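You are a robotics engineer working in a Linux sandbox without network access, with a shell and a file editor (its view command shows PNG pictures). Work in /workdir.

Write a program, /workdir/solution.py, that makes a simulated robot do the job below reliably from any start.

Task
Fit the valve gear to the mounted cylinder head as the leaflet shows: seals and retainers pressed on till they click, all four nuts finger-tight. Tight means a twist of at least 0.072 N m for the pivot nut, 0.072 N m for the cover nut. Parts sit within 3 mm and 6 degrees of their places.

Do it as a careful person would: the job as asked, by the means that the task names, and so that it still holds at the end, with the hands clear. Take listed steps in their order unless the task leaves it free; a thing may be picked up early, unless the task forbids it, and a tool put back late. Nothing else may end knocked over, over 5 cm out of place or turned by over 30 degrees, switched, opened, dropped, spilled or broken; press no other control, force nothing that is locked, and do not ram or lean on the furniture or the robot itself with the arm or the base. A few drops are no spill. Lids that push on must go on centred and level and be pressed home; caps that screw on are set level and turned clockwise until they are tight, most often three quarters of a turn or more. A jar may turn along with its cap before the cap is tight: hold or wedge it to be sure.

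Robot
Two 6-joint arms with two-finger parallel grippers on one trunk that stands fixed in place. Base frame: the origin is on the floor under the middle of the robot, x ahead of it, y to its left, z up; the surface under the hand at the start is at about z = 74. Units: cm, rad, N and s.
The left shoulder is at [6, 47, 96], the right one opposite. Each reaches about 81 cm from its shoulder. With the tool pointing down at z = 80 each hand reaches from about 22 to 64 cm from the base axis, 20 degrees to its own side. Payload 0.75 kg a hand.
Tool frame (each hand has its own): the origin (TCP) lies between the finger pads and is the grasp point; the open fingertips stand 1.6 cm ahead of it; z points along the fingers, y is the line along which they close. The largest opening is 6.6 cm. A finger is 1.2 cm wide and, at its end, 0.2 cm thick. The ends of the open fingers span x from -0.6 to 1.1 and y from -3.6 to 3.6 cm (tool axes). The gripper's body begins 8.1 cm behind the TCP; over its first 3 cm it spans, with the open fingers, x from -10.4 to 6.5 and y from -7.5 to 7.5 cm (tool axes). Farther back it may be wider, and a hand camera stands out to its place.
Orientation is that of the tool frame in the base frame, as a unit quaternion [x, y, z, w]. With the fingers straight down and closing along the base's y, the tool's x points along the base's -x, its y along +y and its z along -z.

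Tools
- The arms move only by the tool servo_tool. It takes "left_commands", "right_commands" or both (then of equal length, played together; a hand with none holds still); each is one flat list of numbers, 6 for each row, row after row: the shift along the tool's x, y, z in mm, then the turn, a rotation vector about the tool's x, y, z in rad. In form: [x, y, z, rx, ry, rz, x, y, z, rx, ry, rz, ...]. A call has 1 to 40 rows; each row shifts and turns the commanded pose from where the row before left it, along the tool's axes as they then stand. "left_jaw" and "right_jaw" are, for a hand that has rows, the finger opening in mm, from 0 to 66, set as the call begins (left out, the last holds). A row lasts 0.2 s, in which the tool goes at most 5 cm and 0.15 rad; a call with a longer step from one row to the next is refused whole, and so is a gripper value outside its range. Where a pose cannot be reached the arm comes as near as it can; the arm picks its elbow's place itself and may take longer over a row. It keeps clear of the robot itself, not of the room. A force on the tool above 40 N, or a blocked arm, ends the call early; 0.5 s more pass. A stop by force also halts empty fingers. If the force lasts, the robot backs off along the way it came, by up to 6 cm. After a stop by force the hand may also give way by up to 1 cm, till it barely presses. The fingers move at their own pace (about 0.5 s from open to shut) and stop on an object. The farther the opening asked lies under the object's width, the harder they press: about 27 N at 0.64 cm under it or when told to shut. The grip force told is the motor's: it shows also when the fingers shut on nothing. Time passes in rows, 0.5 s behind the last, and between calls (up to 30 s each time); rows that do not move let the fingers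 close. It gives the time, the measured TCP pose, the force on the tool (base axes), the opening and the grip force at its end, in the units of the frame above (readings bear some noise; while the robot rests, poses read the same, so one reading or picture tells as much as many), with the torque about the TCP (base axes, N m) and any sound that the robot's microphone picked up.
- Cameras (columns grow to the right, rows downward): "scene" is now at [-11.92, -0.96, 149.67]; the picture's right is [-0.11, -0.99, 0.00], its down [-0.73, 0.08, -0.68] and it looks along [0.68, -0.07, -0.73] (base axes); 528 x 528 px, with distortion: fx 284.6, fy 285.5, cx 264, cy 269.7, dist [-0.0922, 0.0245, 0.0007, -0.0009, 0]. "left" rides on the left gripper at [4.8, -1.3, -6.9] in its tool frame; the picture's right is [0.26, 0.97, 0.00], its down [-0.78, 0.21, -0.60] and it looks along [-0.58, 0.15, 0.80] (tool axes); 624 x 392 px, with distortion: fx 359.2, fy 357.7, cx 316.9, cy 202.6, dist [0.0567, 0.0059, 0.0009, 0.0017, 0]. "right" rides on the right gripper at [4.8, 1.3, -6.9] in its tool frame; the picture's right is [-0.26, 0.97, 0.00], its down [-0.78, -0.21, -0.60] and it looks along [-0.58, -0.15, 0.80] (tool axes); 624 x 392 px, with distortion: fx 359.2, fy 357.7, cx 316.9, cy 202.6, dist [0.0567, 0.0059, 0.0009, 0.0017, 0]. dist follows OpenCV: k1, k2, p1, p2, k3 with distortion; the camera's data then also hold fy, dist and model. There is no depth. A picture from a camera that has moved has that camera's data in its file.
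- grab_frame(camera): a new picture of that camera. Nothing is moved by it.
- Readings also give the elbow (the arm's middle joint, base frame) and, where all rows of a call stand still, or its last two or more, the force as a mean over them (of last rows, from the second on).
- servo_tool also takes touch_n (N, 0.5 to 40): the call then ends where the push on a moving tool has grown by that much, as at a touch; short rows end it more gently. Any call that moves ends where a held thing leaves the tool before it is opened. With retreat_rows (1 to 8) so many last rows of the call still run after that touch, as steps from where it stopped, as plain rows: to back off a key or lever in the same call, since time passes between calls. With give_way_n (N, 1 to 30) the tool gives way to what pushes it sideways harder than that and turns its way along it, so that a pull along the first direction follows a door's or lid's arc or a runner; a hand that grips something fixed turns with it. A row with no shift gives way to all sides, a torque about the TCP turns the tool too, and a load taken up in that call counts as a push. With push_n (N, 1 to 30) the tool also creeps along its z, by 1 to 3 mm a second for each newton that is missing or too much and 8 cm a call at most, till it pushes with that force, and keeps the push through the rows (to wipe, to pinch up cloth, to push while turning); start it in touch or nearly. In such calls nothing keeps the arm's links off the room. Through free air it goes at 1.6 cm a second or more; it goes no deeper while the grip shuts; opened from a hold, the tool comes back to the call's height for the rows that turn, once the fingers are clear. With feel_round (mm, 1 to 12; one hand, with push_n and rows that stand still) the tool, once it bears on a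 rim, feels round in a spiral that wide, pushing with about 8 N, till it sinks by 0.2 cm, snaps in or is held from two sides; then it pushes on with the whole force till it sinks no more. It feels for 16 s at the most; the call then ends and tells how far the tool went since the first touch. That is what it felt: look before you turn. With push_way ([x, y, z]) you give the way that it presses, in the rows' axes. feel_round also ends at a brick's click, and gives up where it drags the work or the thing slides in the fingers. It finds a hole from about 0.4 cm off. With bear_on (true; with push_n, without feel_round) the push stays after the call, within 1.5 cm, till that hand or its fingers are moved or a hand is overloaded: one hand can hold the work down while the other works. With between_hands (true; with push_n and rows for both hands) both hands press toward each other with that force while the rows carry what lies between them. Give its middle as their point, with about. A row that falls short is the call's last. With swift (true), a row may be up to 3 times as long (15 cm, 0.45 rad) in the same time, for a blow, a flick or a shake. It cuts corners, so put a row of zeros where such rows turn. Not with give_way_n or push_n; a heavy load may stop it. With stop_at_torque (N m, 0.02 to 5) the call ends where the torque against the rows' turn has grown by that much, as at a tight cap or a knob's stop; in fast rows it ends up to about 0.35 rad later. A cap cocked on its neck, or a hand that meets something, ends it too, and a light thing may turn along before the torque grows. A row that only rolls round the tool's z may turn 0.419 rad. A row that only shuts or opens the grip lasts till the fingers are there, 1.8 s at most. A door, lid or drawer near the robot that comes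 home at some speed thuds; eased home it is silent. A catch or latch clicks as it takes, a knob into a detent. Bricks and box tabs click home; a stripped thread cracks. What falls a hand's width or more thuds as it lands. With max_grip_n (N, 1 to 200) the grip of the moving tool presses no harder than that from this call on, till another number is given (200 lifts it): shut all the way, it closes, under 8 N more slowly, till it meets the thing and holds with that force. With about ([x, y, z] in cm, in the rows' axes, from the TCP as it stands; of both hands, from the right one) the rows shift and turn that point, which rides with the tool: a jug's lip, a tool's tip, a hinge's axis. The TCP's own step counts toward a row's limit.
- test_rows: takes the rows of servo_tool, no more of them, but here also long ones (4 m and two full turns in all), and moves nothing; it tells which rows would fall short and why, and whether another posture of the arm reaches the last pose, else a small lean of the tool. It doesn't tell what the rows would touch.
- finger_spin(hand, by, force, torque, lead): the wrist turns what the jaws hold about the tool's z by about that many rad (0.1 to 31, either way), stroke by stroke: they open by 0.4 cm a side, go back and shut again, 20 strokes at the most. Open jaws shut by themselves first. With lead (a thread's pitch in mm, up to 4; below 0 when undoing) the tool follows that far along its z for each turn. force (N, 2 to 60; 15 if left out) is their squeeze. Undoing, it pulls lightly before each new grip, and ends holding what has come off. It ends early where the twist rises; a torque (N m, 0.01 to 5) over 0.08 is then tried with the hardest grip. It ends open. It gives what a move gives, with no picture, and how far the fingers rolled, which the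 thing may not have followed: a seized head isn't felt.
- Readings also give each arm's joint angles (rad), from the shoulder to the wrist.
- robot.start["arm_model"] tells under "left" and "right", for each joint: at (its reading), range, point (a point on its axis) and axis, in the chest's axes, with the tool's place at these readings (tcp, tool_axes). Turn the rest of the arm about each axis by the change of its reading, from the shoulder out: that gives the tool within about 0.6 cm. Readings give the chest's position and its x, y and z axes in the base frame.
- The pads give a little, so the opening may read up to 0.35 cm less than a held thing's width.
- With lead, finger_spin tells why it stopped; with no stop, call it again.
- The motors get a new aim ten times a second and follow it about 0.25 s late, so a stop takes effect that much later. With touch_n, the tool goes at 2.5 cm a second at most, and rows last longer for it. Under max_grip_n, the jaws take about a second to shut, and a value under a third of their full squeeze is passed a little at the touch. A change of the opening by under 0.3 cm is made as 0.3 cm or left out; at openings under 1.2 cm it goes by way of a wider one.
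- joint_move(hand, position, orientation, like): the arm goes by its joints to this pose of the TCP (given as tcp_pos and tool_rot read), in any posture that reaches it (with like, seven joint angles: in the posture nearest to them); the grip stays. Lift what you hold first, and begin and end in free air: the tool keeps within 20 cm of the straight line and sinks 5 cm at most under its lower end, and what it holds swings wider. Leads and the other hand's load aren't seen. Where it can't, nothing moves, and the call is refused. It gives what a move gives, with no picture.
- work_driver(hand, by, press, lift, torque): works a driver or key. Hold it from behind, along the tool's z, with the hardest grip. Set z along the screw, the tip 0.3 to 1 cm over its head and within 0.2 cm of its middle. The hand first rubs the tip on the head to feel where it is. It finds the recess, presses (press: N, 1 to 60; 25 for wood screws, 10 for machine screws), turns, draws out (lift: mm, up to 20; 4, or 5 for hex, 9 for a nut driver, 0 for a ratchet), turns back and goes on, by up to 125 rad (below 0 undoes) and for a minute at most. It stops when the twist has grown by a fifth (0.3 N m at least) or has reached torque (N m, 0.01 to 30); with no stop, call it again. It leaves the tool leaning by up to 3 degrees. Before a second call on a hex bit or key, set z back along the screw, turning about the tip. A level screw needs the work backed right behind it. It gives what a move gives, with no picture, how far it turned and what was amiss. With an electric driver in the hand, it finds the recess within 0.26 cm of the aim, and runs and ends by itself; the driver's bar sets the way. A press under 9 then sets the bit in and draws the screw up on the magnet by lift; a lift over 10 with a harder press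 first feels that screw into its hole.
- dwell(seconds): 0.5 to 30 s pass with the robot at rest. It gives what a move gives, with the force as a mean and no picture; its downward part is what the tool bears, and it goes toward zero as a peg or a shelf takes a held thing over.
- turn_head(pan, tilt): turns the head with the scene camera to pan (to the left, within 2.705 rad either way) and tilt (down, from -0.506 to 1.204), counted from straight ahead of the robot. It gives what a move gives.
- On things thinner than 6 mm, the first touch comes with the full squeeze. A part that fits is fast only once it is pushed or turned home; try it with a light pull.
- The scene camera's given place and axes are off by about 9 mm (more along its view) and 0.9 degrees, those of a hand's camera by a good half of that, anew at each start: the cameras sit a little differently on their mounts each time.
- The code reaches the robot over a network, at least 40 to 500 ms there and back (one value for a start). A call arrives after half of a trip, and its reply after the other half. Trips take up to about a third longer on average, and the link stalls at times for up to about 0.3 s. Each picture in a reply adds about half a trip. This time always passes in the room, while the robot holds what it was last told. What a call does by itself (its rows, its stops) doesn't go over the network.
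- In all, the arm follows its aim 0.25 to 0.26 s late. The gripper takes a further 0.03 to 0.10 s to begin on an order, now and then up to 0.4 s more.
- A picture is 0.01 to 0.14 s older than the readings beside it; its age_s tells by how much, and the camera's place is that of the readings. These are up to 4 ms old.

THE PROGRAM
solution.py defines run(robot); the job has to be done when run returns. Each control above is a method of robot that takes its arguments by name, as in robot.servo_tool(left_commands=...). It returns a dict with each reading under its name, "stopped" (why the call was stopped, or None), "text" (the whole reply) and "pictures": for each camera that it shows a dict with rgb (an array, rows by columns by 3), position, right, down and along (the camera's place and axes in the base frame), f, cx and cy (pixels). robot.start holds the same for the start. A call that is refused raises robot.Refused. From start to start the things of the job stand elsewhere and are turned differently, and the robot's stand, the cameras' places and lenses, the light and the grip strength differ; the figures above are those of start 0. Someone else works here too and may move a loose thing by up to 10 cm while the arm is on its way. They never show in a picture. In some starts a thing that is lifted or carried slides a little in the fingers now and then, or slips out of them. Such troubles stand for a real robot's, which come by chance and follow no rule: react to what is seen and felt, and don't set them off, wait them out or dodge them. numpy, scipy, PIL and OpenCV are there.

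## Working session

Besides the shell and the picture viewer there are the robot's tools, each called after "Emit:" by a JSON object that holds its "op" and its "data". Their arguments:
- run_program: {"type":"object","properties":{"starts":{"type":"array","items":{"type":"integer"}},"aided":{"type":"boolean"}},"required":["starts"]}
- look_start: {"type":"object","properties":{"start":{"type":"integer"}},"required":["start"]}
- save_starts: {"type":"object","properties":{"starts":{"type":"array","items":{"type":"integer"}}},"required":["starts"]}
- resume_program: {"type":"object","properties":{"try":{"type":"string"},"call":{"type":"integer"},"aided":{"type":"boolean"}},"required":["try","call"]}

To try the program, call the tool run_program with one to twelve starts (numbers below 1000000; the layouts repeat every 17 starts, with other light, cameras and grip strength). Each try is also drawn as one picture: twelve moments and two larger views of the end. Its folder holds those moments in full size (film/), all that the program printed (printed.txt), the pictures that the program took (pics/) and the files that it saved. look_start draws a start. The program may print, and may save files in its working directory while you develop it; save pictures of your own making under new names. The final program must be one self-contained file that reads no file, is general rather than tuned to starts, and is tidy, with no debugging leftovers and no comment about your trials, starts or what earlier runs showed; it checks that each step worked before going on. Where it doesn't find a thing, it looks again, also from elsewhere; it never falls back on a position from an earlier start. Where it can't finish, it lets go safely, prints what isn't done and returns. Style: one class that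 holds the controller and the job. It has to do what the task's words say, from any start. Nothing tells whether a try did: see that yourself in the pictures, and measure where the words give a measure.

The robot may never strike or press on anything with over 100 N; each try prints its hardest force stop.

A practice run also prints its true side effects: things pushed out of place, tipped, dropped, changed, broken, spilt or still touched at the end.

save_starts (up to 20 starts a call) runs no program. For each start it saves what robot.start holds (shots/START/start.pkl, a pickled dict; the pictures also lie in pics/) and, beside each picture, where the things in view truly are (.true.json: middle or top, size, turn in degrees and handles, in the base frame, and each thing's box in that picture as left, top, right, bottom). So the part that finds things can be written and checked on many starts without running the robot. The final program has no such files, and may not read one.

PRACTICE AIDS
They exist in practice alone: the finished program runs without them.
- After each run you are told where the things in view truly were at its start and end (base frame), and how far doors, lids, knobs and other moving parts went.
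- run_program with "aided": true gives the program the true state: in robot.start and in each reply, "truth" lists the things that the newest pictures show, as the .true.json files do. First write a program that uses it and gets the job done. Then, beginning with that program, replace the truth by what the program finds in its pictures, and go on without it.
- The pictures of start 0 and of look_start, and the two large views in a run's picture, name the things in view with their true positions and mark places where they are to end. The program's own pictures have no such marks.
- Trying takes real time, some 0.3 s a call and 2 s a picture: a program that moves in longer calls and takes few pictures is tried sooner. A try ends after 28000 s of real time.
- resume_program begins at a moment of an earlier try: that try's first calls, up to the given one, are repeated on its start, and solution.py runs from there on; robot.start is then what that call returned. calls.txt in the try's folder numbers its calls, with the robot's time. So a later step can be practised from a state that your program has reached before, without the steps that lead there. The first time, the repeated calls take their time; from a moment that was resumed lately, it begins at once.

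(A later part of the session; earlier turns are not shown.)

```bash
cd /workdir && cat src/c_parts.py src/d_arm.py
```

```text
# ------------------------------------------------------------ the hand, the head, the parts

def box(x0, x1, half, z0, z1, y=0.0, edges="lhs"):
    return prism(rounded(x0, x1, half) + [0, y], z0, z1, edges=edges)


def slab(first, second, edges="lhs"):
    """A bar along x between two cross sections, each (x, half width, bottom, top)."""
    return solid(*([(x, w, z0), (x, -w, z0), (x, -w, z1), (x, w, z1)] for x, w, z0, z1 in (first, second)), edges=edges)


@functools.lru_cache(maxsize=200)
def fingers_form(opening, whole=False):
    """The fingers at an opening, in the tool's frame; whole, with the rest of the hand."""
    sections = [(1.6, -0.56, 0.56, 0.0, 0.16), (-2.6, -0.58, 1.43, 0.4, 2.0), (-4.3, -1.1, 2.5, 0.45, 3.0),
                (-8.1, -1.5, 2.5, 0.45, 3.2)]
    solids = []
    for side in (1, -1):
        rings = [[(x, side * (opening / 2 + y), z) for x, y in ((x0, y0), (x1, y0), (x1, y1), (x0, y1))]
                 for z, x0, x1, y0, y1 in sections]
        solids += [solid(rings[k], rings[k + 1], edges="" if k else "ls") for k in range(3)]
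    if whole:
        solids += [box(-1.8, 2.6, 7.5, -11.1, -8.1), box(2.6, 6.5, 2.4, -9.3, -6.5), box(-10.4, -1.8, 3.5, -14.5, -10.2),
                   box(-2.8, 2.8, 2.9, -22, -11.1)]
    return shape(solids, 0.12)


def head_form():
    """The cylinder head; x points to its back, and its origin lies on the table under the cover studs."""
    wall = rounded(-5.01, 5.01, 5.11, 2.02, 3)
    solids = [box(-6.05, 6.85, 7.45, 0, 0.95), prism(rounded(-5.61, 5.83, 6.11, 2.43, 3), 0.95, 7.27, edges="h"),
              prism(wall, 7.7, 8.3, [post(0.42, 7.7, 8.3, 2.8, y, edges="h") for y in (2.2, -2.2)], edges="l"),
              prism(wall, 8.3, 9.3, [rounded(-4.39, 4.39, 4.49, 1.46, 3)], edges="hs"), post(0.84, 8.3, 9.3, 2.4)]
    for side in (1, -1):
        solids += [post(0.9, 7.7, 9.3, 0, 5.7 * side), post(0.8, 8.3, 8.6, -2.3, 2.2 * side),
                   post(0.85, 8.3, 9.3, 0.4, 2.2 * side), post(0.52, 9.3, 12.14, 0.4, 2.2 * side),
                   post(0.32, 8.6, 11.06, -2.3, 2.2 * side), post(0.36, 9.3, 15.0, 0, 5.7 * side, edges="ls")]
        for x, y, radius, low, high, top in ((0, 5.7, 0.39, 15.0, 16.0, 0.31), (0.4, 2.2, 0.38, 12.14, 14.0, 0.3),
                                             (-2.3, 2.2, 0.26, 11.06, 12.3, 0.18)):
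            solids += [post(radius, low, high - 0.1, x, y * side, edges="s"),
                       post(radius, high - 0.1, high, x, y * side, top, edges="hs")]
        solids += [prism(circle(0.55, x, 6.5 * side, 6), 0.95, 1.33) for x in (-5.07, 5.92)]
    return shape(solids, 0.2)


def stand_form(rods=()):
    """The wooden stand, with push rods in the holes at these y."""
    return shape([box(-1.5, 1.5, 4.0, 0, 3.0)] + [post(0.3, 3.0, 11.15, 0, y) for y in rods], 0.2)


def part_forms():
    """Each part stands on its origin, turned as it goes on the head."""
    holes = [circle(radius, x, y) for y in (2.2, -2.2) for radius, x in ((0.586, 0), (0.352, 2.4))]
    rim, pipe = rounded(-5.0, 5.0, 5.1, 2.0, 3), circle(0.4, 0, 6.28, 12)
    return {
        "seal": shape([post(0.645, 0, 0.9, bore=0.345)]),
        "spring": shape([post(1.125, 0, 3.0, bore=0.85)]),
        "retainer": shape([post(1.18, 0.45, 0.9, bore=0.3), post(0.8, 0, 0.45, bore=0.3)]),
        "plate": shape([prism(rounded(-1.05, 3.27, 3.3, 0.8), 0, 0.2, holes, "hs"), box(0.44, 2.77, 0.67, 0.2, 1.55)], 0.12),
        "rod": shape([post(0.3, 0.15, 10.75)], 0.2),
        "rocker": shape([post(0.85, 0, 0.89, bore=0.52), post(0.715, 0, 0.745, 2.4),
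                         slab((-0.5, 0.67, 0.25, 0.86), (-3.21, 0.4, 0.26, 0.735), "hs"),
                         slab((0.5, 0.66, 0.25, 0.86), (2.4, 0.6, 0.38, 0.78), "s"),
                         post(0.715, 0.745, 1.0, 2.4, top=0.46, edges="hs")], 0.1),
        "pivot nut": shape([prism(circle(0.81, sides=6), 0, 1.2, [circle(0.405)])], 0.1),
        "gasket": shape([prism(rim, 0, 0.2, [rounded(-4.315, 4.315, 4.42, 1.37, 3)])]
                        + [post(0.89, 0, 0.2, 0, y, bore=0.455) for y in (5.7, -5.7)], 0.2),
        "cover": shape([prism(rim, 0, 5.17), prism(rim, 5.17, 5.59, edges="hs", top=rounded(-4.54, 4.54, 4.63, 1.55, 3)),
                        box(-2.87, 2.87, 0.89, 5.59, 7.0),
                        solid(np.c_[np.full(12, 2.87), pipe], np.c_[np.full(12, 4.3), pipe], edges="hs")]
                       + [post(0.9, 0, 5.5, 0, y, bore=0.42) for y in (5.7, -5.7)], 0.2),
        "cover nut": shape([prism(circle(0.755, sides=6), 0.12, 1.0, [circle(0.405)]), post(0.9, 0, 0.12, bore=0.405)], 0.1),
        "stand": stand_form(),
        "rack": stand_form((2, -2)),
        "sticks": shape([box(x - 0.4, x + 0.4, 5.92, 0, 0.8) for x in (-2.68, 2.68)], 0.2),
        "leaflet": shape([prism(rounded(-9.65, -9.4, 21), 0, 26.5, top=rounded(5.0, 5.25, 21))], 1.0),
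        "head": head_form()}


def cloud_of(form, gap=0.3):
    """Points all over a shape's sides and tops, for keeping the hand clear of it."""
    points = []
    for body in form.solids:
        step = gap * (5 if body.radius > 20 else 1.6 if body.radius > 6 else 1)
        points += [row[:3] for row in edge_samples(body, gap, "lh")]
        after_low, after_high, lid = np.roll(body.low, -1, 0), np.roll(body.high, -1, 0), body.high.mean(0)
        for a, b, c, d in zip(body.low, after_low, body.high, after_high):
            across = np.linspace(0, 1, int(norm(b - a) / step) + 1, endpoint=False)[:, None]
            low, high = a + (b - a) * across, c + (d - c) * across
            side = [low + (high - low) * share for share in np.linspace(0, 1, int(norm(c - a) / step) + 2)]
            top = [high + (lid - high) * share for share in np.linspace(0, 1, int(norm(lid - c) / step) + 2)]
            spots = np.vstack(side + top)
            for hole in body.holes:
                spots = spots[(spots @ hole.normals[:-2].T - hole.offsets[:-2]).max(1) > 0]
            points += list(spots)
    points = np.array(points)
    return points[np.unique(np.round(points / (0.6 * gap)), axis=0, return_index=True)[1]]


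# The turn after which a thing looks the same; 0 for a round one.
PERIOD = {name: angle * DEG for angle, names in ((0, ("seal", "spring", "retainer", "rod")), (60, ("pivot nut", "cover nut")),
                                                 (180, ("gasket", "stand", "rack", "sticks")),
                                                 (360, ("plate", "rocker", "cover", "head", "leaflet"))) for name in names}


def grips_of(name):
    """Where a part is taken: (x, y, height of the fingertips, heading of the hand, width, cost)."""
    both = (0, math.pi)
    if name == "plate":
        return ([(x, 0, z, way, 1.34, cost) for x, z, cost in ((1.6, 0.8, 0.0), (2.55, 1.1, 0.3)) for way in both]
                + [(1.6, 0, 0.8, way + math.pi / 2, 2.33, 0.0) for way in both])
    if name == "rocker":
        return [(x, 0, z, way, width, cost) for x, z, width, cost in ((0, 0.42, 1.7, 0.0), (-1.6, 0.3, 1.2, 1.0)) for way in both]
    if name == "gasket":
        corners = [(side * 3.0 + 1.6 * math.cos(a), -3.1 + 1.6 * math.sin(a), a + math.pi / 2)
                   for side, angles in ((1, (-15, -45, -75)), (-1, (-105, -135, -165))) for a in np.array(angles) * DEG]
        sides = [(x, -4.76, 0.0) for x in (-2.3, 2.3)] + [(-4.66, y, math.pi / 2) for y in (-2.3, 0, 2.3)]
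        return [(x, y, 0.05, heading + way, 0.67, cost) for spots, cost in ((sides, 0.0), (corners, 0.4))
                for x, y, heading in spots for way in both]
    if name == "cover":
        return ([(x, 0, 6.1, way, 2.2, 0.3 * abs(x)) for x in (-1.8, 0, 1.8) for way in both]
                + [(0, y, 4.2, way + math.pi / 2, 1.8, 4.0) for y in (5.85, -5.85) for way in both])
    height, width = {"seal": (0.4, 1.3), "spring": (2.0, 2.3), "retainer": (0.52, 2.4), "rod": (9.0, 0.6),
                     "pivot nut": (0.6, 1.4), "cover nut": (0.55, 1.3)}[name]
    return [(0, 0, height, 30 * DEG, width, 0.0)]


def hand_pose(spot, heading, tilt, over):
    """The tool's pose with its fingertips at the spot."""
    axes = tool_axes(heading, tilt, over)
    return pose(np.array(spot, float) - 1.6 * axes[:, 2], axes=axes)


def seat(name, x, y, z, gates, leave):
    """A part's place on the head, the heights at which it meets a stud's tip, a step or a hole, and where to let go."""
    return Record(name=name, place=pose([x, y, z]), gates=gates, entry=gates[0], leave=leave,
                  period=0 if "nut" in name else PERIOD[name], part=None, efforts=0, done=False)


def assembly():
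    """The leaflet's seats in their order."""
    pair, one = (2.2, -2.2), (0,)
    steps = [("seal", -2.3, pair, 8.9, [12.3], 11.7), ("spring", -2.3, pair, 8.4, [12.3], 8.9),
             ("retainer", -2.3, pair, 11.1, [12.3], 11.7), ("plate", 0.4, one, 9.3, [14.0, 12.14], 9.6),
             ("rod", 2.8, pair, 1.5, [9.5, 8.4], 2.0), ("rocker", 0.4, pair, 12.14, [14.0], 12.3),
             ("pivot nut", 0.4, pair, 13.05, [14.0], 13.8), ("gasket", 0, one, 9.3, [16.0], 9.6),
             ("cover", 0, one, 9.5, [16.0], 9.7), ("cover nut", 0, (5.7, -5.7), 15.1, [16.0], 15.8)]
    return [seat(name, x, y, *heights) for name, x, ys, *heights in steps for y in ys]


SQUEEZE = {"gasket": 6.0}
PITCH = 0.125

# The parts that click home: their height, and the opening at which both fingertips stand on them.
PRESSED = {"seal": (0.9, 0.92), "retainer": (0.9, 1.3)}

# Each tint's range of greenness, blueness and brightness against the bench.
TINTS = {"green": ((0.22, 9), (0.2, 9), (-9, 9)), "blue": ((-0.25, 0.2), (0.68, 9), (-9, 9)),
         "red": ((-9, -0.2), (-9, 9), (-9, 9)), "brass": ((0.075, 0.3), (-9, 0.5), (-0.9, 9)),
         "steel": ((-0.05, 0.07), (0.17, 0.7), (-0.9, 9)), "black": ((-0.12, 0.15), (-0.1, 0.7), (-9, -0.7)),
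         "cork": ((-0.06, 0.1), (-0.6, -0.04), (0.1, 9)), "wood": ((-0.04, 0.09), (-0.15, 0.17), (0.1, 9)),
         "bench": ((-0.05, 0.05), (-0.17, 0.17), (-0.8, 0.35))}

# What can be found on the bench: its tint, the least share of it that has the tint, and how well its edges usually fit.
LOOKS = {"cover": ("red", 0.5, 0.68), "gasket": ("cork", 0.25, 0.88), "sticks": ("wood", 0.3, 0.8),
         "rack": ("wood", 0.25, 0.68), "plate": ("brass", 0.5, 0.87), "rocker": ("steel", 0.35, 0.69),
         "spring": ("blue", 0.4, 0.77), "retainer": ("steel", 0.7, 0.73), "cover nut": ("brass", 0.3, 0.77),
         "pivot nut": ("black", 0.18, 0.86), "seal": ("green", 0.3, 0.79)}
SURE = 0.72
BIG = ("cover", "gasket", "sticks", "rack")
SMALL = [name for name in LOOKS if name not in BIG]

# The solids, with their tints, that tell which way round a thing lies.
MARKS = {"cover": [(3, "steel")], "rocker": [(4, "brass")], "gasket": [(1, "cork"), (2, "cork")]}


def usual_score(name):
    return LOOKS[name][2] if name in LOOKS else 0.68


# -------------------------------------------------------------------------- kinematics

JOINTS = [0, 1, 3, 4, 5, 6]


def about_y(angle):
    c, s = math.cos(angle), math.sin(angle)
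    return np.array([[c, 0, s], [0, 1, 0], [-s, 0, c]])


def about_z(angle):
    c, s = math.cos(angle), math.sin(angle)
    return np.array([[c, -s, 0], [s, c, 0], [0, 0, 1]])


def links_of(model, chest):
    """An arm's measures, from the robot's own model of it."""
    at, points = np.array(model["at"])[JOINTS], np.array(model["point"])[JOINTS] + chest
    side = np.sign(model["axis"][0][2])
    upper = about_y(-at[1]) @ about_z(-side * at[0]) @ (points[2] - points[1])
    return Record(shoulder=points[1], upper=upper * [1, 0, 1], fore=norm(points[4] - points[2]),
                  hand=norm(model["tcp"] + chest - points[4]), signs=np.array([side, 1, 1, side, 1, side]),
                  limits=np.array(model["range"])[JOINTS])


def forward(links, q, full=False):
    """The tool's pose at these joint angles; in full, also a point on each joint's axis, and the axes."""
    waist = about_z(q[0])
    fore = waist @ about_y(q[1] + q[2])
    rolled = fore @ about_z(q[3])
    axes = rolled @ about_y(q[4]) @ about_z(q[5])
    elbow = links.shoulder + waist @ about_y(q[1]) @ links.upper
    wrist = elbow + fore[:, 2] * links.fore
    tool = pose(wrist + axes[:, 2] * links.hand, axes=axes)
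    if not full:
        return tool
    return (tool, np.array([links.shoulder, links.shoulder, elbow, wrist, wrist, wrist]),
            np.array([UP, waist[:, 1], waist[:, 1], fore[:, 2], rolled[:, 1], axes[:, 2]]))


def jacobian_of(links, q):
    tool, points, axes = forward(links, q, True)
    return np.vstack([np.cross(axes, tool[:3, 3] - points).T, axes.T])


def inverse(links, tool, bend=1):
    """The joint angles for a tool pose, with the wrist bent this way, or None out of reach."""
    wrist = tool[:3, 3] - tool[:3, 2] * links.hand - links.shoulder
    upper, fore, distance = norm(links.upper), links.fore, norm(wrist)
    if not 12 < distance < upper + fore:
        return None
    crook = math.atan2(links.upper[0], links.upper[2])
    lift = math.acos((distance ** 2 + upper ** 2 - fore ** 2) / (2 * distance * upper))
    a, b = bearing(wrist), math.acos(wrist[2] / distance) - lift - crook
    c = math.acos((distance ** 2 - upper ** 2 - fore ** 2) / (2 * upper * fore)) + crook
    rest = (about_z(a) @ about_y(b + c)).T @ tool[:3, :3]
    return np.array([a, b, c, math.atan2(bend * rest[1, 2], bend * rest[0, 2]), bend * lean_of(rest),
                     math.atan2(bend * rest[2, 1], -bend * rest[2, 0])])


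def weight_on(links, q):
    """Roughly the torque (N m) that the arm's own weight puts on each joint."""
    tool, points, axes = forward(links, q, True)
    masses = [(0.8, (points[1] + points[2]) / 2, 2), (0.9, (points[2] + 2 * points[3]) / 3, 3),
              (0.9, apply(tool, [-1, 0, -10]), 6)]
    return sum(np.sum(axes * np.cross(middle - points, -0.098 * mass * UP), 1) * (np.arange(6) < count)
               for mass, middle, count in masses)


def tool_axes(heading, tilt, over):
    """The fingers down and tilted toward the heading, with the camera over them or under them."""
    return about_z(heading) @ about_y(math.pi - tilt) @ about_z(math.pi * over)


def carried_to(point, origin):
    """How a small shift and turn about the origin moves a pose that lies at the point."""
    out = np.eye(6)
    out[:3, 3:] = np.cross(np.eye(3), point - origin).T
    return out


def spread_along(axes, spread):
    """The covariance, in base axes, of shifts and turns with these spreads along the given axes."""
    both = np.kron(np.eye(2), axes[:3, :3]) * spread
    return both @ both.T
```

```bash
cd /workdir && cat src/e_drive.py src/f_see.py
```

```text
# ----------------------------------------------------------------------------- the job

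# A joint trails its command by bias + way * play + load * sag + way * |load| * drag (degrees, N m).
LAG = np.array([[0, 0.14, 0, 0], [0, 0.45, -0.13, 0.06], [0, 0.42, -0.05, 0], [0, 0.15, -0.6, 0], [0, 0.2, -0.3, 0],
                [0, 0.12, 0, 0]]) * DEG
LAG_SPREAD = np.array([[0.1, 0.05, 0, 0], [0.4, 0.25, 0.04, 0.03], [0.3, 0.2, 0.06, 0.02], [0.15, 0.05, 0.3, 0],
                       [0.2, 0.08, 0.3, 0], [0.2, 0.05, 0, 0]]) * DEG
LAG_NOISE = np.array([0.06, 0.1, 0.13, 0.12, 0.13, 0.14]) * DEG
GIVE = np.array([0.33, 0.33, 0.3, 0.6, 0.55, 1.0]) * DEG

# What the readings miss: six joint offsets, three joints' bending, the base's place, the hand's seat.
ERROR_SPREAD = np.r_[np.array([1.2, 1.2, 1.5, 4, 4, 5, 0.05, 0.1, 0.3]) * DEG, [0.15] * 3, [0.08] * 3, [0.3 * DEG] * 3]
BENDING = [1, 2, 4]

# The hands keep ahead of this x while they are below this z.
TRUNK = (18.2, 86.3)


class Trouble(Exception):
    pass


class ValveGearJob:
    """Drives both arms by their cameras and fits the valve gear, part by part."""

    def __init__(self, robot):
        self.robot, self.reply, self.sounds = robot, robot.start, []
        self.forms = part_forms()
        self.clouds = {name: cloud_of(form) for name, form in self.forms.items()}
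        self.shell = cloud_of(shape(fingers_form(6.6, True).solids[6:]), 1.5)
        self.things, self.sightings, self.seats, self.head, self.lost_at = [], [], assembly(), None, None
        self.shunned, self.tried = collections.Counter(), None
        self.arms = [self.new_arm(name, 18 * k) for k, name in enumerate(("left", "right"))]
        self.belief = np.diag(np.tile(ERROR_SPREAD, 2) ** 2)
        self.take_in(robot.start)

    def new_arm(self, name, first):
        start = self.robot.start
        links = links_of(start["arm_model"][name], np.array(start["chest position"]))
        mount = inv(self.read_pose(start, name)) @ view_of(start["pictures"][name]).read
        return Record(name=name, links=links, side=np.sign(links.shoulder[1]), mount=mount, error=np.zeros(18),
                      slots=np.arange(first, first + 18), lag=LAG.copy(), lag_cover=[np.diag(s ** 2) for s in LAG_SPREAD],
                      aim=None, way=np.zeros(6), synced=False, holds=None, parked=False, bench=np.array([150.0, 120.0, 84.0]))

    # ------------------------------------------------------------------------ readings

    @staticmethod
    def read_pose(reply, name):
        return pose(reply[name + "_tcp_pos"], axes=Rotation.from_quat(reply[name + "_tool_rot"]).as_matrix())

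    def call(self, control, **arguments):
        try:
            reply = getattr(self.robot, control)(**arguments)
        except self.robot.Refused as refusal:
            raise Trouble(f"the robot refused a call ({refusal})") from refusal
        self.take_in(reply)
        return reply

    def take_in(self, reply):
        self.reply = reply
        self.sounds += [word for word in ("click", "snap", "thud", "crack") if word in reply["text"]]
        weights = np.repeat([100, 700], 3)
        for arm in self.arms:
            q = np.array(reply[arm.name + "_joint angles"])[JOINTS] * arm.links.signs
            miss = step_between(forward(arm.links, q), self.read_pose(reply, arm.name)) * weights
            rates = jacobian_of(arm.links, q) * weights[:, None]
            arm.q = q + np.linalg.solve(rates.T @ rates + np.eye(6) * 1500 ** 2, rates.T @ miss)
            arm.opening, arm.squeeze = reply[arm.name + "_grip_width"], reply[arm.name + "_finger_force"]
            arm.force = np.array(reply.get(arm.name + "_mean force", reply[arm.name + "_contact_force"]))

    # ------------------------------------------------------------- where the hands truly are

    @staticmethod
    def joint_error(arm, q):
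        error = arm.error[:6].copy()
        error[BENDING] += arm.error[6:9] * weight_on(arm.links, q)[BENDING]
        return error

    def tool(self, arm, q=None):
        q = arm.q if q is None else q
        place = shifted(forward(arm.links, q + self.joint_error(arm, q)), arm.error[9:12])
        return place @ nudged(np.eye(4), arm.error[12:])

    def joints_for(self, arm, tool):
        """The joint readings at which the tool truly has this pose, or None if there are none."""
        q = inverse(arm.links, shifted(tool @ inv(nudged(np.eye(4), arm.error[12:])), -arm.error[9:12]))
        if q is not None:
            q = wrap(q - self.joint_error(arm, q - arm.error[:6]))
            if np.all((q > arm.links.limits[:, 0] + 0.02) & (q < arm.links.limits[:, 1] - 0.02)) and q[2] > 0.33:
                return q
        return None

    def error_rates(self, arm, q, point):
        """How a pose seen at this point moves with each of the arm's errors."""
        tool, points, axes = forward(arm.links, q + self.joint_error(arm, q), True)
        joints = np.vstack([np.cross(axes, point - points).T, axes.T])
        return np.c_[joints, (joints * weight_on(arm.links, q))[:, BENDING], np.eye(6)[:, :3],
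                     carried_to(point, tool[:3, 3]) @ np.kron(np.eye(2), tool[:3, :3])]

    # ------------------------------------------------------------------------- motion

    @staticmethod
    def lag_terms(arm, q, way):
        load = weight_on(arm.links, q)
        return np.c_[np.ones(6), way, load, way * np.abs(load)]

    def lag_at(self, arm, q, way):
        return np.sum(arm.lag * self.lag_terms(arm, q, way), 1)

    def learn_lag(self, arm, distance):
        """After a move through free air, updates how far each joint trails its command."""
        terms = self.lag_terms(arm, arm.q, arm.way)
        for j, cover in enumerate(arm.lag_cover):
            cover[0, 0] += (LAG_NOISE[j] * (0.25 + 0.04 * min(distance, 25))) ** 2
            if abs(arm.way[j]) > 0.95:
                gain = cover @ terms[j] / (terms[j] @ cover @ terms[j] + LAG_NOISE[j] ** 2)
                arm.lag[j] += gain * np.clip(arm.aim[j] - arm.q[j] - arm.lag[j] @ terms[j], -1.5 * DEG, 1.5 * DEG)
                cover -= np.outer(gain, terms[j] @ cover)
        arm.lag[:, 1] = arm.lag[:, 1].clip(0.3 * LAG[:, 1], 2.5 * LAG[:, 1])

    def sync(self, arm, q=None):
        """Commands the arm by an absolute pose, so that its command is known exactly again."""
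        q = arm.q + self.lag_at(arm, arm.q, np.zeros(6)) if q is None else q
        place, arm.synced = forward(arm.links, q), True
        self.call("joint_move", hand=arm.name, position=place[:3, 3].tolist(),
                  orientation=Rotation.from_matrix(place[:3, :3]).as_quat().tolist(),
                  like=np.insert(q * arm.links.signs, 2, 0).tolist())
        arm.aim = q

    def send(self, arm, aims, opening=None, **options):
        """Plays joint commands, a row each; tells whether they ran through."""
        rows, here = [], forward(arm.links, arm.aim)
        for aim in aims:
            start, goal = here, forward(arm.links, aim)
            step = step_between(start, goal)
            count = int(max(norm(step[:3]) / 4.8, norm(step[3:]) / 0.145)) + 1
            for k in range(count):
                there = nudged(start, step * (k + 1) / count)
                rows.append([*(inv(here) @ there)[:3, 3] * 10, *turn_vector(inv(here) @ there)])
                here = there
        if opening is not None:
            options[arm.name + "_jaw"] = float(np.clip(opening * 10, 0, 66))
        arm.aim, arm.parked = aims[-1], False
        for first in range(0, len(rows), 40):
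            reply = self.call("servo_tool", **{arm.name + "_commands": np.ravel(rows[first:first + 40]).tolist()}, **options)
            stopped = reply["stopped"] or "commanded pose" in reply["text"]
            if stopped:
                arm.aim, arm.synced = arm.q.copy(), False
                for cover, noise in zip(arm.lag_cover, LAG_NOISE):
                    cover[0, 0] += (4 * noise) ** 2
            if arm.holds and ("left the tool" in reply["text"] or arm.opening < 0.4 * arm.holds.hold.width):
                raise Trouble(f"the {arm.holds.thing.name} has left the fingers")
            if stopped:
                return False
        return True

    def glide(self, arm, path, speed=4.0, free=True, push=None, pause=0, **options):
        """Moves through joint waypoints, leading each joint by its lag; speed is in cm a row."""
        path = np.array([arm.q, *path])
        poses = [forward(arm.links, q) for q in path]
        steps = np.array([step_between(a, b) for a, b in zip(poses, poses[1:])])
        lengths = np.max([np.linalg.norm(steps[:, :3], axis=1), np.linalg.norm(steps[:, 3:], axis=1) * 28,
                          np.abs(np.diff(path, axis=0)).max(1) * 24], 0)
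        marks = np.r_[0, np.cumsum(lengths + 1e-9)]
        count = int(marks[-1] / speed + (2.5 if marks[-1] > 2 * speed else 1.0))
        pace = np.minimum(np.minimum(np.arange(count) + 0.6, count - np.arange(count) - 0.4), 2)
        middle, edge = self.lag_at(arm, arm.q, np.zeros(6)), self.lag_at(arm, arm.q, np.ones(6))
        moving = np.ptp(path, axis=0) > 0.35 * LAG_NOISE
        way, last, aims = ((arm.aim - arm.q - middle) / (edge - middle)).clip(-1, 1), arm.q, []
        for mark in np.cumsum(pace) / pace.sum() * marks[-1]:
            q = np.array([np.interp(mark, marks, column) for column in path.T])
            way, last, lead = (way + (q - last) / (0.2 * LAG_NOISE)).clip(-1, 1) * moving, q, 0
            if push is not None:
                lead = GIVE * (jacobian_of(arm.links, q)[:3].T @ push) / 100
                way = (lead / (0.1 * DEG)).clip(-1, 1)
            aims.append(q + self.lag_at(arm, q, way) + lead)
        arm.way = way
        done = self.send(arm, [arm.aim] * pause + aims, **options)
        if free and push is None:
            if not done:
                raise Trouble("the arm was stopped on its way")
            self.learn_lag(arm, marks[-1])
        return done

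    def line(self, arm, goals, start=None):
        """Joint waypoints along straight lines through the tool poses, or None if they leave the reach."""
        here, path = self.tool(arm) if start is None else start, []
        for goal in goals:
            step = step_between(here, goal)
            count = int(max(norm(step[:3]) / 1.0, norm(step[3:]) / 0.1)) + 1
            path += [self.joints_for(arm, blend(here, goal, (k + 1) / count)) for k in range(count)]
            here = goal
        if any(q is None for q in path) or np.abs(np.diff([path[0], *path], axis=0)).max() > 0.8:
            return None
        return path

    def slide(self, arm, *goals, speed=1.5, **options):
        path = self.line(arm, goals)
        if path is None:
            raise Trouble("a pose is out of reach")
        return self.glide(arm, path, speed, **options)

    def wiggle(self, arm, goal, radius, loops):
        """Moves to a pose while the wrist draws small circles."""
        end, count = self.joints_for(arm, goal), 8 * loops
        if end is None:
            raise Trouble("a pose is out of reach")
        path, angles = np.linspace(arm.q, end, count + 1)[1:], np.arange(1, count + 1) * math.pi / 4
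        swing = radius / arm.links.hand * np.minimum(np.minimum(angles / 4, (angles[-1] - angles) / 2), 1)
        path[:, 3] += swing * np.sin(angles) / max(math.sin(end[4]), 0.4)
        path[:, 4] += swing * np.cos(angles)
        return self.glide(arm, path, max(radius, norm(step_between(self.tool(arm), goal)[:3]) / count), free=False)

    def settle(self, arm, goal, across=0.04, height=0.1, point=(0, 0, 1.4), turned=0.6 * DEG, tries=6, free=True):
        """Corrects the tool till a point that rides with it lies where the goal has it."""
        for _ in range(tries):
            here = self.tool(arm)
            miss = apply(goal, point) - apply(here, point)
            if norm(miss[:2]) < across and abs(miss[2]) < height and norm(step_between(here, goal)[3:]) < turned:
                return True
            self.slide(arm, goal, speed=0.6, free=free)
        return False

    def grip(self, arm, opening, rows=3, **options):
        return self.send(arm, [arm.aim] * rows, opening, **options)

    # ------------------------------------------------------------------------- seeing

    def look(self, arm):
        view = view_of(self.robot.grab_frame(camera=arm.name)["pictures"][arm.name])
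        view.arm, view.q, view.opening = arm, arm.q.copy(), arm.opening
        view.held = [(fingers_form(round(arm.opening, 2)), inv(arm.mount))]
        view.pose, arm.view = self.tool(arm) @ arm.mount, view
        return view

    def find_mount(self, arm, views):
        """Finds the camera's place on the hand from the fingertips' outlines; tells whether they fit."""
        cover = spread_along(arm.mount, [0.7, 0.7, 1.2, *[0.6 * DEG] * 3])
        places = [pose(arm.mount[:3, 2] * shift) for shift in np.linspace(-2.2, 2.2, 19)]
        shown = [(Record(**{**vars(view), "pose": arm.mount, "held": []}), fingers_form(round(view.opening, 2)))
                 for view in views]
        starts = [fit(view, form, np.eye(4), cover, start=start).pose
                  for view, form in shown for start in sweep(view, form, places, 90, keep=4)]
        fits = max(([fit(view, form, np.eye(4), cover, reach=5, start=start) for view, form in shown] for start in starts),
                   key=lambda row: sum(f.score for f in row))
        self.note("fingers", np.array([f.score for f in fits]), np.array([f.pose[2, 3] for f in fits]))
        if np.mean([f.score for f in fits]) < 0.55:
            return False
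        info = np.linalg.inv(cover) + sum(f.info for f in fits)
        step = np.linalg.solve(info, sum(f.info @ step_between(np.eye(4), f.measured) for f in fits))
        arm.mount = inv(nudged(np.eye(4), step)) @ arm.mount
        for view in views:
            view.held = [(view.held[0][0], inv(arm.mount))]
            view.pose = self.tool(arm, view.q) @ arm.mount
        return True

    def new_thing(self, name, place, doubt=2.0, sure=1.0):
        """A thing that stands on the table about here."""
        loose = name == "gasket"
        turned = 1e-3 if PERIOD[name] == 0 and abs(place[2, 2]) > 0.99 else 0.15
        spread = np.array([doubt, doubt, 0.4 if loose else 0.01, *[0.08 if loose else 0.001] * 2, turned])
        return Record(name=name, form=self.forms[name], pose=place, rest=place, spread=spread, slots=None, seat=None,
                      base=None, sure=sure)

    def forget(self, thing):
        """Strikes a thing, and what rests on it, from the list."""
        if thing:
            self.things = [other for other in self.things if other is not thing and other.base is not thing]
            if thing.seat:
                thing.seat.part = None

    def sight_noise(self, view, thing):
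        """What the arm's play and a picture's blur add to a sighting, as a covariance."""
        eye, point = view.pose[:3, 3], thing.pose[:3, 3]
        rates = carried_to(point, self.tool(view.arm, view.q)[:3, 3]) * np.repeat([0.035, 0.1 * DEG], 3)
        ray, pixel = point - eye, norm(point - eye) / (view.f * thing.form.radius)
        depth = np.r_[ray * 0.5 * pixel, 0, 0, 0]
        return rates @ rates.T + np.outer(depth, depth) + np.diag(np.repeat([0, pixel], 3) ** 2)

    def doubt_of(self, view, thing):
        """The covariance of the pose at which this view should show the thing."""
        rates = self.error_rates(view.arm, view.q, thing.pose[:3, 3])
        if thing.slots is None:
            cover = rates @ self.belief[np.ix_(view.arm.slots, view.arm.slots)] @ rates.T + np.diag(thing.spread ** 2)
        else:
            slots, rates = np.r_[view.arm.slots, thing.slots], np.c_[rates, -np.eye(6)]
            cover = rates @ self.belief[np.ix_(slots, slots)] @ rates.T
        return 2 * (cover + self.sight_noise(view, thing))

    def blockers(self, view, thing):
        """The things that may stand between the camera and this one."""
        eye, middle = view.pose[:3, 3], apply(thing.pose, thing.form.centre)
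        out = []
        for other in self.things:
            to = apply(other.pose, other.form.centre) - eye
            along = np.clip(to @ unit(middle - eye), 0, norm(middle - eye))
            if other is not thing and norm(to - unit(middle - eye) * along) < other.form.radius + thing.form.radius:
                out.append((other.form, other.pose))
        return out

    def search(self, view, thing, cover):
        """The best fit of a thing's shape within its doubt."""
        ray = apply(thing.pose, thing.form.centre) - view.pose[:3, 3]
        flat, size = np.eye(3) - np.outer(unit(ray), unit(ray)), thing.form.radius * view.f / norm(ray)
        across = math.sqrt(np.linalg.eigvalsh(flat @ cover[:3, :3] @ flat)[-1]) * view.f / norm(ray)
        depth = math.sqrt(unit(ray) @ cover[:3, :3] @ unit(ray))
        others, starts = self.blockers(view, thing), [thing.pose]
        if across > 4:
            shares = (0, -0.8, 0.8, -1.6, 1.6) if depth / norm(ray) * size > 2.5 else (0,)
            places = [shifted(thing.pose, unit(ray) * depth * share) for share in shares]
            starts = sweep(view, thing.form, places, min(2.5 * across + 4, 110), others)
        fits = [fit(view, thing.form, thing.pose, cover, others, min(8.0, 3 + 2 * across), start) for start in starts]
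        return max(fits, key=lambda f: f.score * min(f.length, 12) / 12 - 0.004 * f.surprise ** 2)

    def sight(self, view, thing, least):
        """Looks for a thing where it is believed to be; a sighting corrects it and the arm's errors."""
        view.pose = self.tool(view.arm, view.q) @ view.arm.mount
        found = self.search(view, thing, self.doubt_of(view, thing))
        if found.score < least or found.length < 8 or found.surprise > 5:
            return None
        self.record(view, thing, found)
        return found

    def record(self, view, thing, found):
        spin = np.r_[0, 0, 0, thing.pose[:3, 2]] * (PERIOD[thing.name] == 0)
        noise = self.sight_noise(view, thing) + np.outer(spin, spin) + np.eye(6) * 1e-9
        weight = found.info - found.info @ np.linalg.solve(found.info + np.linalg.inv(noise), found.info)
        if thing.slots is None:
            thing.pose = thing.rest = nudged(thing.rest, step_between(thing.rest, found.pose) * [1, 1, 0, 0, 0, 1])
            thing.spread = np.r_[5, 5, thing.spread[2:]]
        relative = inv(view.pose) @ found.pose
        self.sightings.append(Record(arm=view.arm, q=view.q, thing=thing, weight=weight,
                                     relative=inv(view.pose) @ found.measured))
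        self.calibrate()
        view.pose = self.tool(view.arm, view.q) @ view.arm.mount
        found.pose = view.pose @ relative

    def calibrate(self):
        """Solves for the arms' errors and the things' poses that explain all sightings best."""
        things = list({id(s.thing): s.thing for s in self.sightings}.values())
        for k, thing in enumerate(things):
            thing.slots = np.arange(6) + 36 + 6 * k
        stiffness = 1 / np.concatenate([ERROR_SPREAD, ERROR_SPREAD] + [thing.spread for thing in things]) ** 2
        for _ in range(6):
            info = np.diag(stiffness)
            pull = -stiffness * np.concatenate([arm.error for arm in self.arms]
                                               + [step_between(thing.rest, thing.pose) for thing in things])
            for s in self.sightings:
                seen = self.tool(s.arm, s.q) @ s.arm.mount @ s.relative
                miss = step_between(s.thing.pose, seen)
                slots, rates = np.r_[s.arm.slots, s.thing.slots], np.c_[self.error_rates(s.arm, s.q, seen[:3, 3]), -np.eye(6)]
                s.misfit = math.sqrt(max(miss @ s.weight @ miss, 0))
                weighted = rates.T @ s.weight * min(1, 4 / (s.misfit + 1e-9))
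                info[np.ix_(slots, slots)] += weighted @ rates
                pull[slots] -= weighted @ miss
            self.belief = np.linalg.inv(info)
            step = self.belief @ pull
            for arm in self.arms:
                arm.error = arm.error + step[arm.slots]
            for thing in things:
                thing.pose = nudged(thing.pose, step[thing.slots])
            if step @ info @ step < 1:
                break
        for thing in self.things:
            if thing.base:
                thing.pose = thing.base.pose @ thing.offset
```

```bash
cd /workdir && cat src/g_plan.py
```

```text
    # ----------------------------------------------------------------------- planning

    def clearance(self, tool, opening, skip=None, load=None, limit=1.5):
        """How far the hand, and a (shape, pose in the hand) that it carries, keep from the things, table and trunk."""
        x, _, z = apply(tool, self.shell).T
        gap = min(limit, z.min() - TABLE - 0.6, np.maximum(x - TRUNK[0], z - TRUNK[1]).min())
        hand = fingers_form(round(min(opening, 6.6), 1), True)
        for form, place in [(hand, tool)] + ([(load[0], tool @ load[1])] if load else []):
            back, middle = inv(place), apply(place, form.centre)
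            low = apply(place, form.corners)[:, 2].min()
            for thing in self.things:
                centre = apply(thing.pose, thing.form.centre)
                if thing is not skip and norm(centre - middle) < form.radius + thing.form.radius + limit:
                    cloud = self.clouds[thing.name]
                    cloud = cloud[cloud @ thing.pose[2, :3] > low - thing.pose[2, 3] - limit - 1]
                    gap = gap_to(form, apply(back @ thing.pose, cloud), gap)
        return gap

    def strain(self, arm, *tools):
        """How ill a pose, and those that follow it in one motion, suit the arm; infinite out of reach."""
        worst, last = 0.0, None
        for tool in tools:
            q = self.joints_for(arm, tool)
            if (q is None or q[2] < 0.42 or q[4] < 0.2 or abs(q[5]) > 2.98
                    or (last is not None and np.abs(q - last).max() > 1.6)):
                return math.inf
            cost = (3 * (max(0.8 - q[2], 0) / 0.4) ** 2 + max(0.55 - q[4], 0) * 3 + max(abs(q[5]) - 2.8, 0) * 5
                    + 0.3 * abs(q[3]))
            worst, last = max(worst, cost if last is None else 0.6 * cost), q
        return worst

    @staticmethod
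    def holds_of(name):
        """All the ways to hold a part: the tool's pose in its frame, and the pose, maybe askew, in which it is taken."""
        holds = []
        for (x, y, z, heading, width, cost), tilt, over in itertools.product(grips_of(name), np.arange(0, 51, 5) * DEG, (0, 1)):
            z = z if name == "gasket" else max(z, 0.56 * math.sin(tilt) + (0.2 if name == "cover nut" else 0.1))
            slant = abs(tilt - 30 * DEG) if over else tilt + 30 * DEG
            for skew in np.array([0, -15, 15, -30, 30] if x and PERIOD[name] > math.pi else [0]) * DEG:
                holds.append(Record(place=hand_pose([x, y, z], heading, tilt, over), width=width,
                                    take=hand_pose([x, y, z], heading + skew, tilt, over),
                                    kind=(x, y, heading, over, round(tilt / (20 * DEG))),
                                    span=width / math.cos(skew) + 2.2 * abs(math.tan(skew)), slant=(slant / (30 * DEG)) ** 2,
                                    cost=cost + tilt + 4 * max(tilt - 35 * DEG, 0) + 7 * abs(skew)))
        return holds

    @staticmethod
    def turns_of(place, period):
        """The poses in which a thing of this symmetry looks as it does at the place."""
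        step = period or 10 * DEG
        return [place @ pose(yaw=step * k) for k in range(round(2 * math.pi / step))]

    @staticmethod
    def dip_of(tool, opening):
        """By how much a pose has to be raised to keep the fingertips off the table."""
        return max(TABLE + 0.04 - apply(tool, fingers_form(round(opening, 1)).corners)[:, 2].min(), 0.0)

    @staticmethod
    def rise_of(thing):
        """How far a thing has to be lifted to come free."""
        if thing.seat:
            return max(TABLE + thing.seat.entry + 1.0 - thing.pose[2, 3], 1.8)
        return 3.4 if thing.base else 1.8

    def stand_off(self, arm, tool, skip):
        """A pose behind and above a grasp from which the camera sees the thing, or None."""
        for back, up in ((5, 2), (4, 4), (6, 0.5), (2, 6), (3, 1.5)):
            place = shifted(tool, up * UP - back * tool[:3, 2])
            if self.strain(arm, tool, place) < math.inf and all(
                    self.clearance(blend(shifted(tool, 1.2 * UP), place, share), 2.5 + share, skip) > 0.4 for share in (1, 0.5)):
                return place
        return None

    def reach_cost(self, arm, thing, place, grip, width, least=0.14):
        """The cost of taking or leaving a thing at this place, with the tool at the pose grip in its frame."""
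        dip = self.dip_of(place @ grip, width)
        tool, things = shifted(place @ grip, dip * UP), self.things
        self.things = [Record(**{**vars(thing), "pose": place})]
        own = self.clearance(tool, width + 0.7, limit=0.3)
        self.things = things
        if own < least - 0.02 or dip > 0.4:
            return math.inf
        gap = min(self.clearance(shifted(tool, up * UP), width + 0.9, thing) for up in (0, 1.2))
        if gap < least or self.stand_off(arm, tool, thing) is None:
            return math.inf
        return 1.5 * max(1.2 - gap, 0) ** 2 + 3 * (0.3 - own) + 12 * dip

    def depth_for(self, place, grip, width, spot, thing=None):
        """How low the hand can take a part toward its seat, and the hand's least clearance on the way."""
        lowest, least, z, step = math.inf, 0.6, spot.entry + 1, 0.6
        while step > 0.1 and lowest > spot.leave:
            gap = self.clearance(shifted(place, (z - spot.place[2, 3]) * UP) @ grip, width + 0.4, thing, limit=0.6)
            if gap >= 0.14:
                lowest, least = z, min(least, gap)
            elif lowest == math.inf:
                break
            else:
                step /= 2
            z = max(lowest - step, spot.leave)
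        return lowest, least

    def seat_cost(self, hold, place, spot, thing):
        lowest, least = self.depth_for(place, hold.place, hold.width, spot, thing)
        if lowest > max(min(spot.entry - 1.2, spot.gates[-1] - 0.4), spot.leave + 0.01):
            return math.inf
        for angle in (20, 40, 60) if "nut" in spot.name else ():
            turned = place @ pose(UP * (spot.leave - spot.place[2, 3]), -angle * DEG) @ hold.place
            least = min(least, self.clearance(turned, hold.width + 0.8, thing, limit=0.6))
        return 0.6 * (lowest - spot.leave) + 2 * (0.6 - least) if least >= 0.14 else math.inf

    def choices(self, arm, grip, places, moves=(), rise=0.0):
        """Rows of (strain, pose), best first, for the places that the arm reaches, also after moves or a rise."""
        tools = np.array([move @ grip for move in (np.eye(4), *moves)])
        rows = [(self.strain(arm, *(place @ tools), *[shifted(place @ grip, rise * UP)] * bool(rise)), place) for place in places]
        return sorted([row for row in rows if row[0] < math.inf], key=lambda row: row[0])

    @staticmethod
    def cheapest(rows, extra):
        """The row of (cost, choice) that is best once a further, slowly reckoned cost is added."""
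        best = (math.inf, None)
        for cost, choice in rows:
            if cost >= best[0] - 0.05:
                break
            best = min(best, (cost + extra(choice), choice), key=lambda row: row[0])
        return best

    @staticmethod
    def ranked(ways, rough, exact, count):
        """The best rows of (exact cost, way); a way's rough cost is no higher and quick to reckon."""
        rows = []
        for way in sorted(ways, key=rough):
            if rough(way) == math.inf or (len(rows) >= count and rough(way) > rows[count - 1][0]):
                break
            rows = sorted(rows + [(exact(way), way)], key=lambda row: row[0])
        return [row for row in rows[:count] if row[0] < math.inf]

    def ways_for(self, thing):
        """For each arm and hold, the poses of the thing in which the arm reaches it."""
        starts = self.turns_of(thing.pose, PERIOD[thing.name])
        ways = [Record(arm=arm, hold=hold, take=None, taking=self.choices(arm, hold.take, starts, rise=self.rise_of(thing)))
                for arm in self.arms for hold in self.holds_of(thing.name)]
        for way in ways:
            way.hold.cost += 1.5 * self.shunned[way.arm.name, way.hold.kind]
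            way.rough_take = way.taking[0][0] + way.hold.cost if way.taking else math.inf
        return ways

    def take_cost(self, thing, way):
        way.take = way.take or self.cheapest(way.taking,
                                             lambda at: self.reach_cost(way.arm, thing, at, way.hold.take, way.hold.span))
        return way.take[0] + way.hold.cost

    def takers(self, thing, ways, count):
        return self.ranked(ways, lambda way: way.rough_take, lambda way: self.take_cost(thing, way), count)

    def plan_carry(self, thing, spot, direct=True):
        """How to take a thing on toward its seat: straight there, or first to a better place on the table."""
        ends, ways = self.turns_of(self.head.pose @ spot.place, spot.period), self.ways_for(thing)
        turns = [pose(UP, -angle * DEG) for angle in (30, 60) if "nut" in thing.name]
        fine = 0.1 if thing.name in ("gasket", "cover", "pivot nut", "cover nut") else 0.6
        for way in ways:
            way.fit, way.fitting = None, self.choices(way.arm, way.hold.place, ends, turns, spot.entry + 1.3 - spot.place[2, 3])
            way.rough_fit = way.fitting[0][0] + fine * way.hold.slant if way.fitting else math.inf

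        def fit_cost(way):
            way.fit = way.fit or self.cheapest(way.fitting, lambda at: self.seat_cost(way.hold, at, spot, thing))
            return way.fit[0] + fine * way.hold.slant

        plan = None
        for cost, way in self.ranked(ways * direct, lambda w: w.rough_take + w.rough_fit,
                                     lambda w: self.take_cost(thing, w) + fit_cost(w), 1):
            plan = Record(cost=cost, arm=way.arm, hold=way.hold, start=way.take[1], end=way.fit[1], final=True)
        if plan and (plan.cost < 4.5 or thing.name == "gasket"):
            return plan
        sides = [[way for way in ways if way.arm is arm] for arm in self.arms]
        takers = [row for side in sides for row in self.takers(thing, side, 10)]
        fitters = [row for side in sides * bool(takers)
                   for row in self.ranked(side, lambda w: w.rough_fit + w.hold.cost, lambda w: fit_cost(w) + w.hold.cost, 7)]
        return self.plan_stop(thing, takers, fitters, plan) if fitters else plan

    def plan_stop(self, thing, takers, fitters, plan):
        """Improves on a plan, if it can, by setting the thing down where a better hold can take it over."""
        rows = []
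        for turns in self.free_poses(thing):
            legs = [sorted([(cost + strain, (way, at)) for cost, way in ways
                            for strain, at in self.choices(way.arm, way.hold.place, turns)[:3]], key=lambda leg: leg[0])
                    for ways in (takers, fitters)]
            if all(legs):
                rows.append((legs[0][0][0] + legs[1][0][0] + 2.5, legs))
        for rough, legs in sorted(rows, key=lambda row: row[0])[:80]:
            if plan and rough > plan.cost - 0.3:
                break
            best = [self.cheapest(side[:6], lambda leg: self.reach_cost(leg[0].arm, thing, leg[1], leg[0].hold.place,
                                                                        leg[0].hold.width)) for side in legs]
            cost = best[0][0] + best[1][0] + 2.5
            if cost < (plan.cost if plan else math.inf):
                way, end = best[0][1]
                plan = Record(cost=cost, arm=way.arm, hold=way.hold, start=way.take[1], end=end, final=False)
        return plan

    def free_poses(self, thing, count=11):
        """Ways to stand a thing on roomy places of the bench, each as the poses in which it looks the same."""
        taken = np.vstack([apply(other.pose, self.clouds[other.name][::5]) for other in self.things if other is not thing])
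        taken[:, 2] = TABLE + 0.1
        radius, rows, chosen = np.linalg.norm(thing.form.corners[:, :2], axis=1).max(), [], []
        for x, y in itertools.product(np.arange(radius - 23, 10, 1.5), np.arange(radius - 38, 38 - radius, 2)):
            place = apply(self.head.pose, [x, y, 0]) * [1, 1, 0] + TABLE * UP
            room = np.linalg.norm(taken - place, axis=1).min() - 0.75 * radius
            if room > 0.8 and max(-x, abs(y) - 5) > 9 + 0.7 * radius:
                rows.append((min(room, 4.0) - 0.08 * abs(place[1]) - 0.1 * abs(place[0] - 37), place))
        for _, place in sorted(rows, key=lambda row: -row[0]):
            if len(chosen) < count and all(norm(place - other) > 4 for other in chosen):
                chosen.append(place)
        poses = [pose(place, yaw) for place in chosen for yaw in np.arange(0, PERIOD[thing.name] or 1e-3, 15 * DEG)]
        return [self.turns_of(place, PERIOD[thing.name] or 20 * DEG) for place in poses
                if gap_to(thing.form, apply(inv(place), taken), 1.0) > 0.8]

    def plan_strokes(self, spot, width):
        """The arm, the hand's tilt and the range of headings for turning a nut on its stud."""
        best, tips = (math.inf, None), apply(self.head.pose @ spot.place, [0, 0, 0.6])
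        for arm, tilt, over in itertools.product(self.arms, np.arange(0, 46, 5) * DEG, (0, 1)):
            headings = bearing(tips - arm.links.shoulder) + np.arange(120, -121, -15) * DEG
            costs = np.array([max(self.strain(arm, hand_pose(tips + up * UP, heading, tilt, over)) for up in (0, 1))
                              for heading in headings])
            if np.sum(costs < math.inf) < 5 or tilt + costs.min() > best[0]:
                continue
            for k in np.flatnonzero(costs < math.inf):
                room = self.clearance(hand_pose(tips, headings[k], tilt, over), width + 0.9, spot.part, limit=0.8)
                costs[k] += 4 * (0.8 - room) if room > 0.2 else math.inf
            for steps, extra in ((8, 0.0), (4, 1.0)):
                for k in range(len(headings) - steps):
                    joints = [self.joints_for(arm, hand_pose(tips, heading, tilt, over)) for heading in headings[k:k + steps + 1]]
                    cost = costs[k:k + steps + 1].max() + extra + tilt + 0.5 * over
                    if cost < best[0] and np.abs(np.diff(joints, axis=0)).max() < 0.8:
                        best = (cost, Record(arm=arm, tilt=tilt, over=over, first=headings[k], last=headings[k + steps]))
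        if best[1] is None:
            raise Trouble(f"no hand can turn the {spot.name}")
        return best[1]

    def travel(self, arm, goal, opening=None):
        """Takes the hand to a pose through free air, over whatever stands between."""
        for other in self.arms:
            if other is not arm and not other.parked:
                self.park(other)
        end = None if goal is None else self.joints_for(arm, goal)
        if end is None:
            raise Trouble("a pose is out of reach")
        self.swing(arm, end, opening)

    def swing(self, arm, end, opening=None):
        held = arm.holds
        skip, load = (held.thing, (held.thing.form, held.place)) if held else (None, None)
        width = max(arm.opening, opening or 0)

        def gap(q):
            return self.clearance(self.tool(arm, q), width, skip, load, 2.0)

        def raised(q, height):
            tool = self.tool(arm, q)
            rise = max(height - tool[2, 3], 0) / norm((tool[:3, 3] - arm.links.shoulder)[:2])
            return q - [0, min(rise, 0.5), 0, 0, -0.5 * min(rise, 0.5, arm.links.limits[4, 1] - 0.1 - q[4]), 0]

        far = norm(self.tool(arm, end)[:3, 3] - self.tool(arm)[:3, 3]) > 8 or np.abs(end - arm.q).max() > 0.5
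        hang = held.thing.form.radius if held else 0
        needs, best = (gap(arm.q), gap(end)), (-math.inf, None)
        for height in TABLE + np.array([9 + hang if far else 0, 13, 17, 21, 25, 30, 35]):
            path = [arm.q, raised(arm.q, height), raised(end, height), end]
            counts = [int(np.abs(b - a).max() / 0.03) + 1 for a, b in zip(path, path[1:])]
            samples = np.vstack([np.linspace(a, b, n + 1)[1:] for a, b, n in zip(path, path[1:], counts)])
            worst = math.inf
            for q in samples[np.random.default_rng(0).permutation(len(samples))]:
                need = min(1.5, *(0.7 * have + 12 * np.abs(q - at).max() for have, at in zip(needs, (arm.q, end))))
                worst = min(worst, gap(q) - need)
                if worst < min(best[0], 0):
                    break
            best = max(best, (worst, samples), key=lambda row: row[0])
            if worst >= 0:
                break
        if not arm.synced and needs[0] > 1.9:
            self.sync(arm)
        self.glide(arm, best[1], 4.0 if far else 2.0, opening=opening)

    def park(self, arm):
        self.swing(arm, self.joints_for(arm, pose([27, 44 * arm.side, 108], axes=tool_axes(0, 0, 0))))
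        arm.parked = True
```

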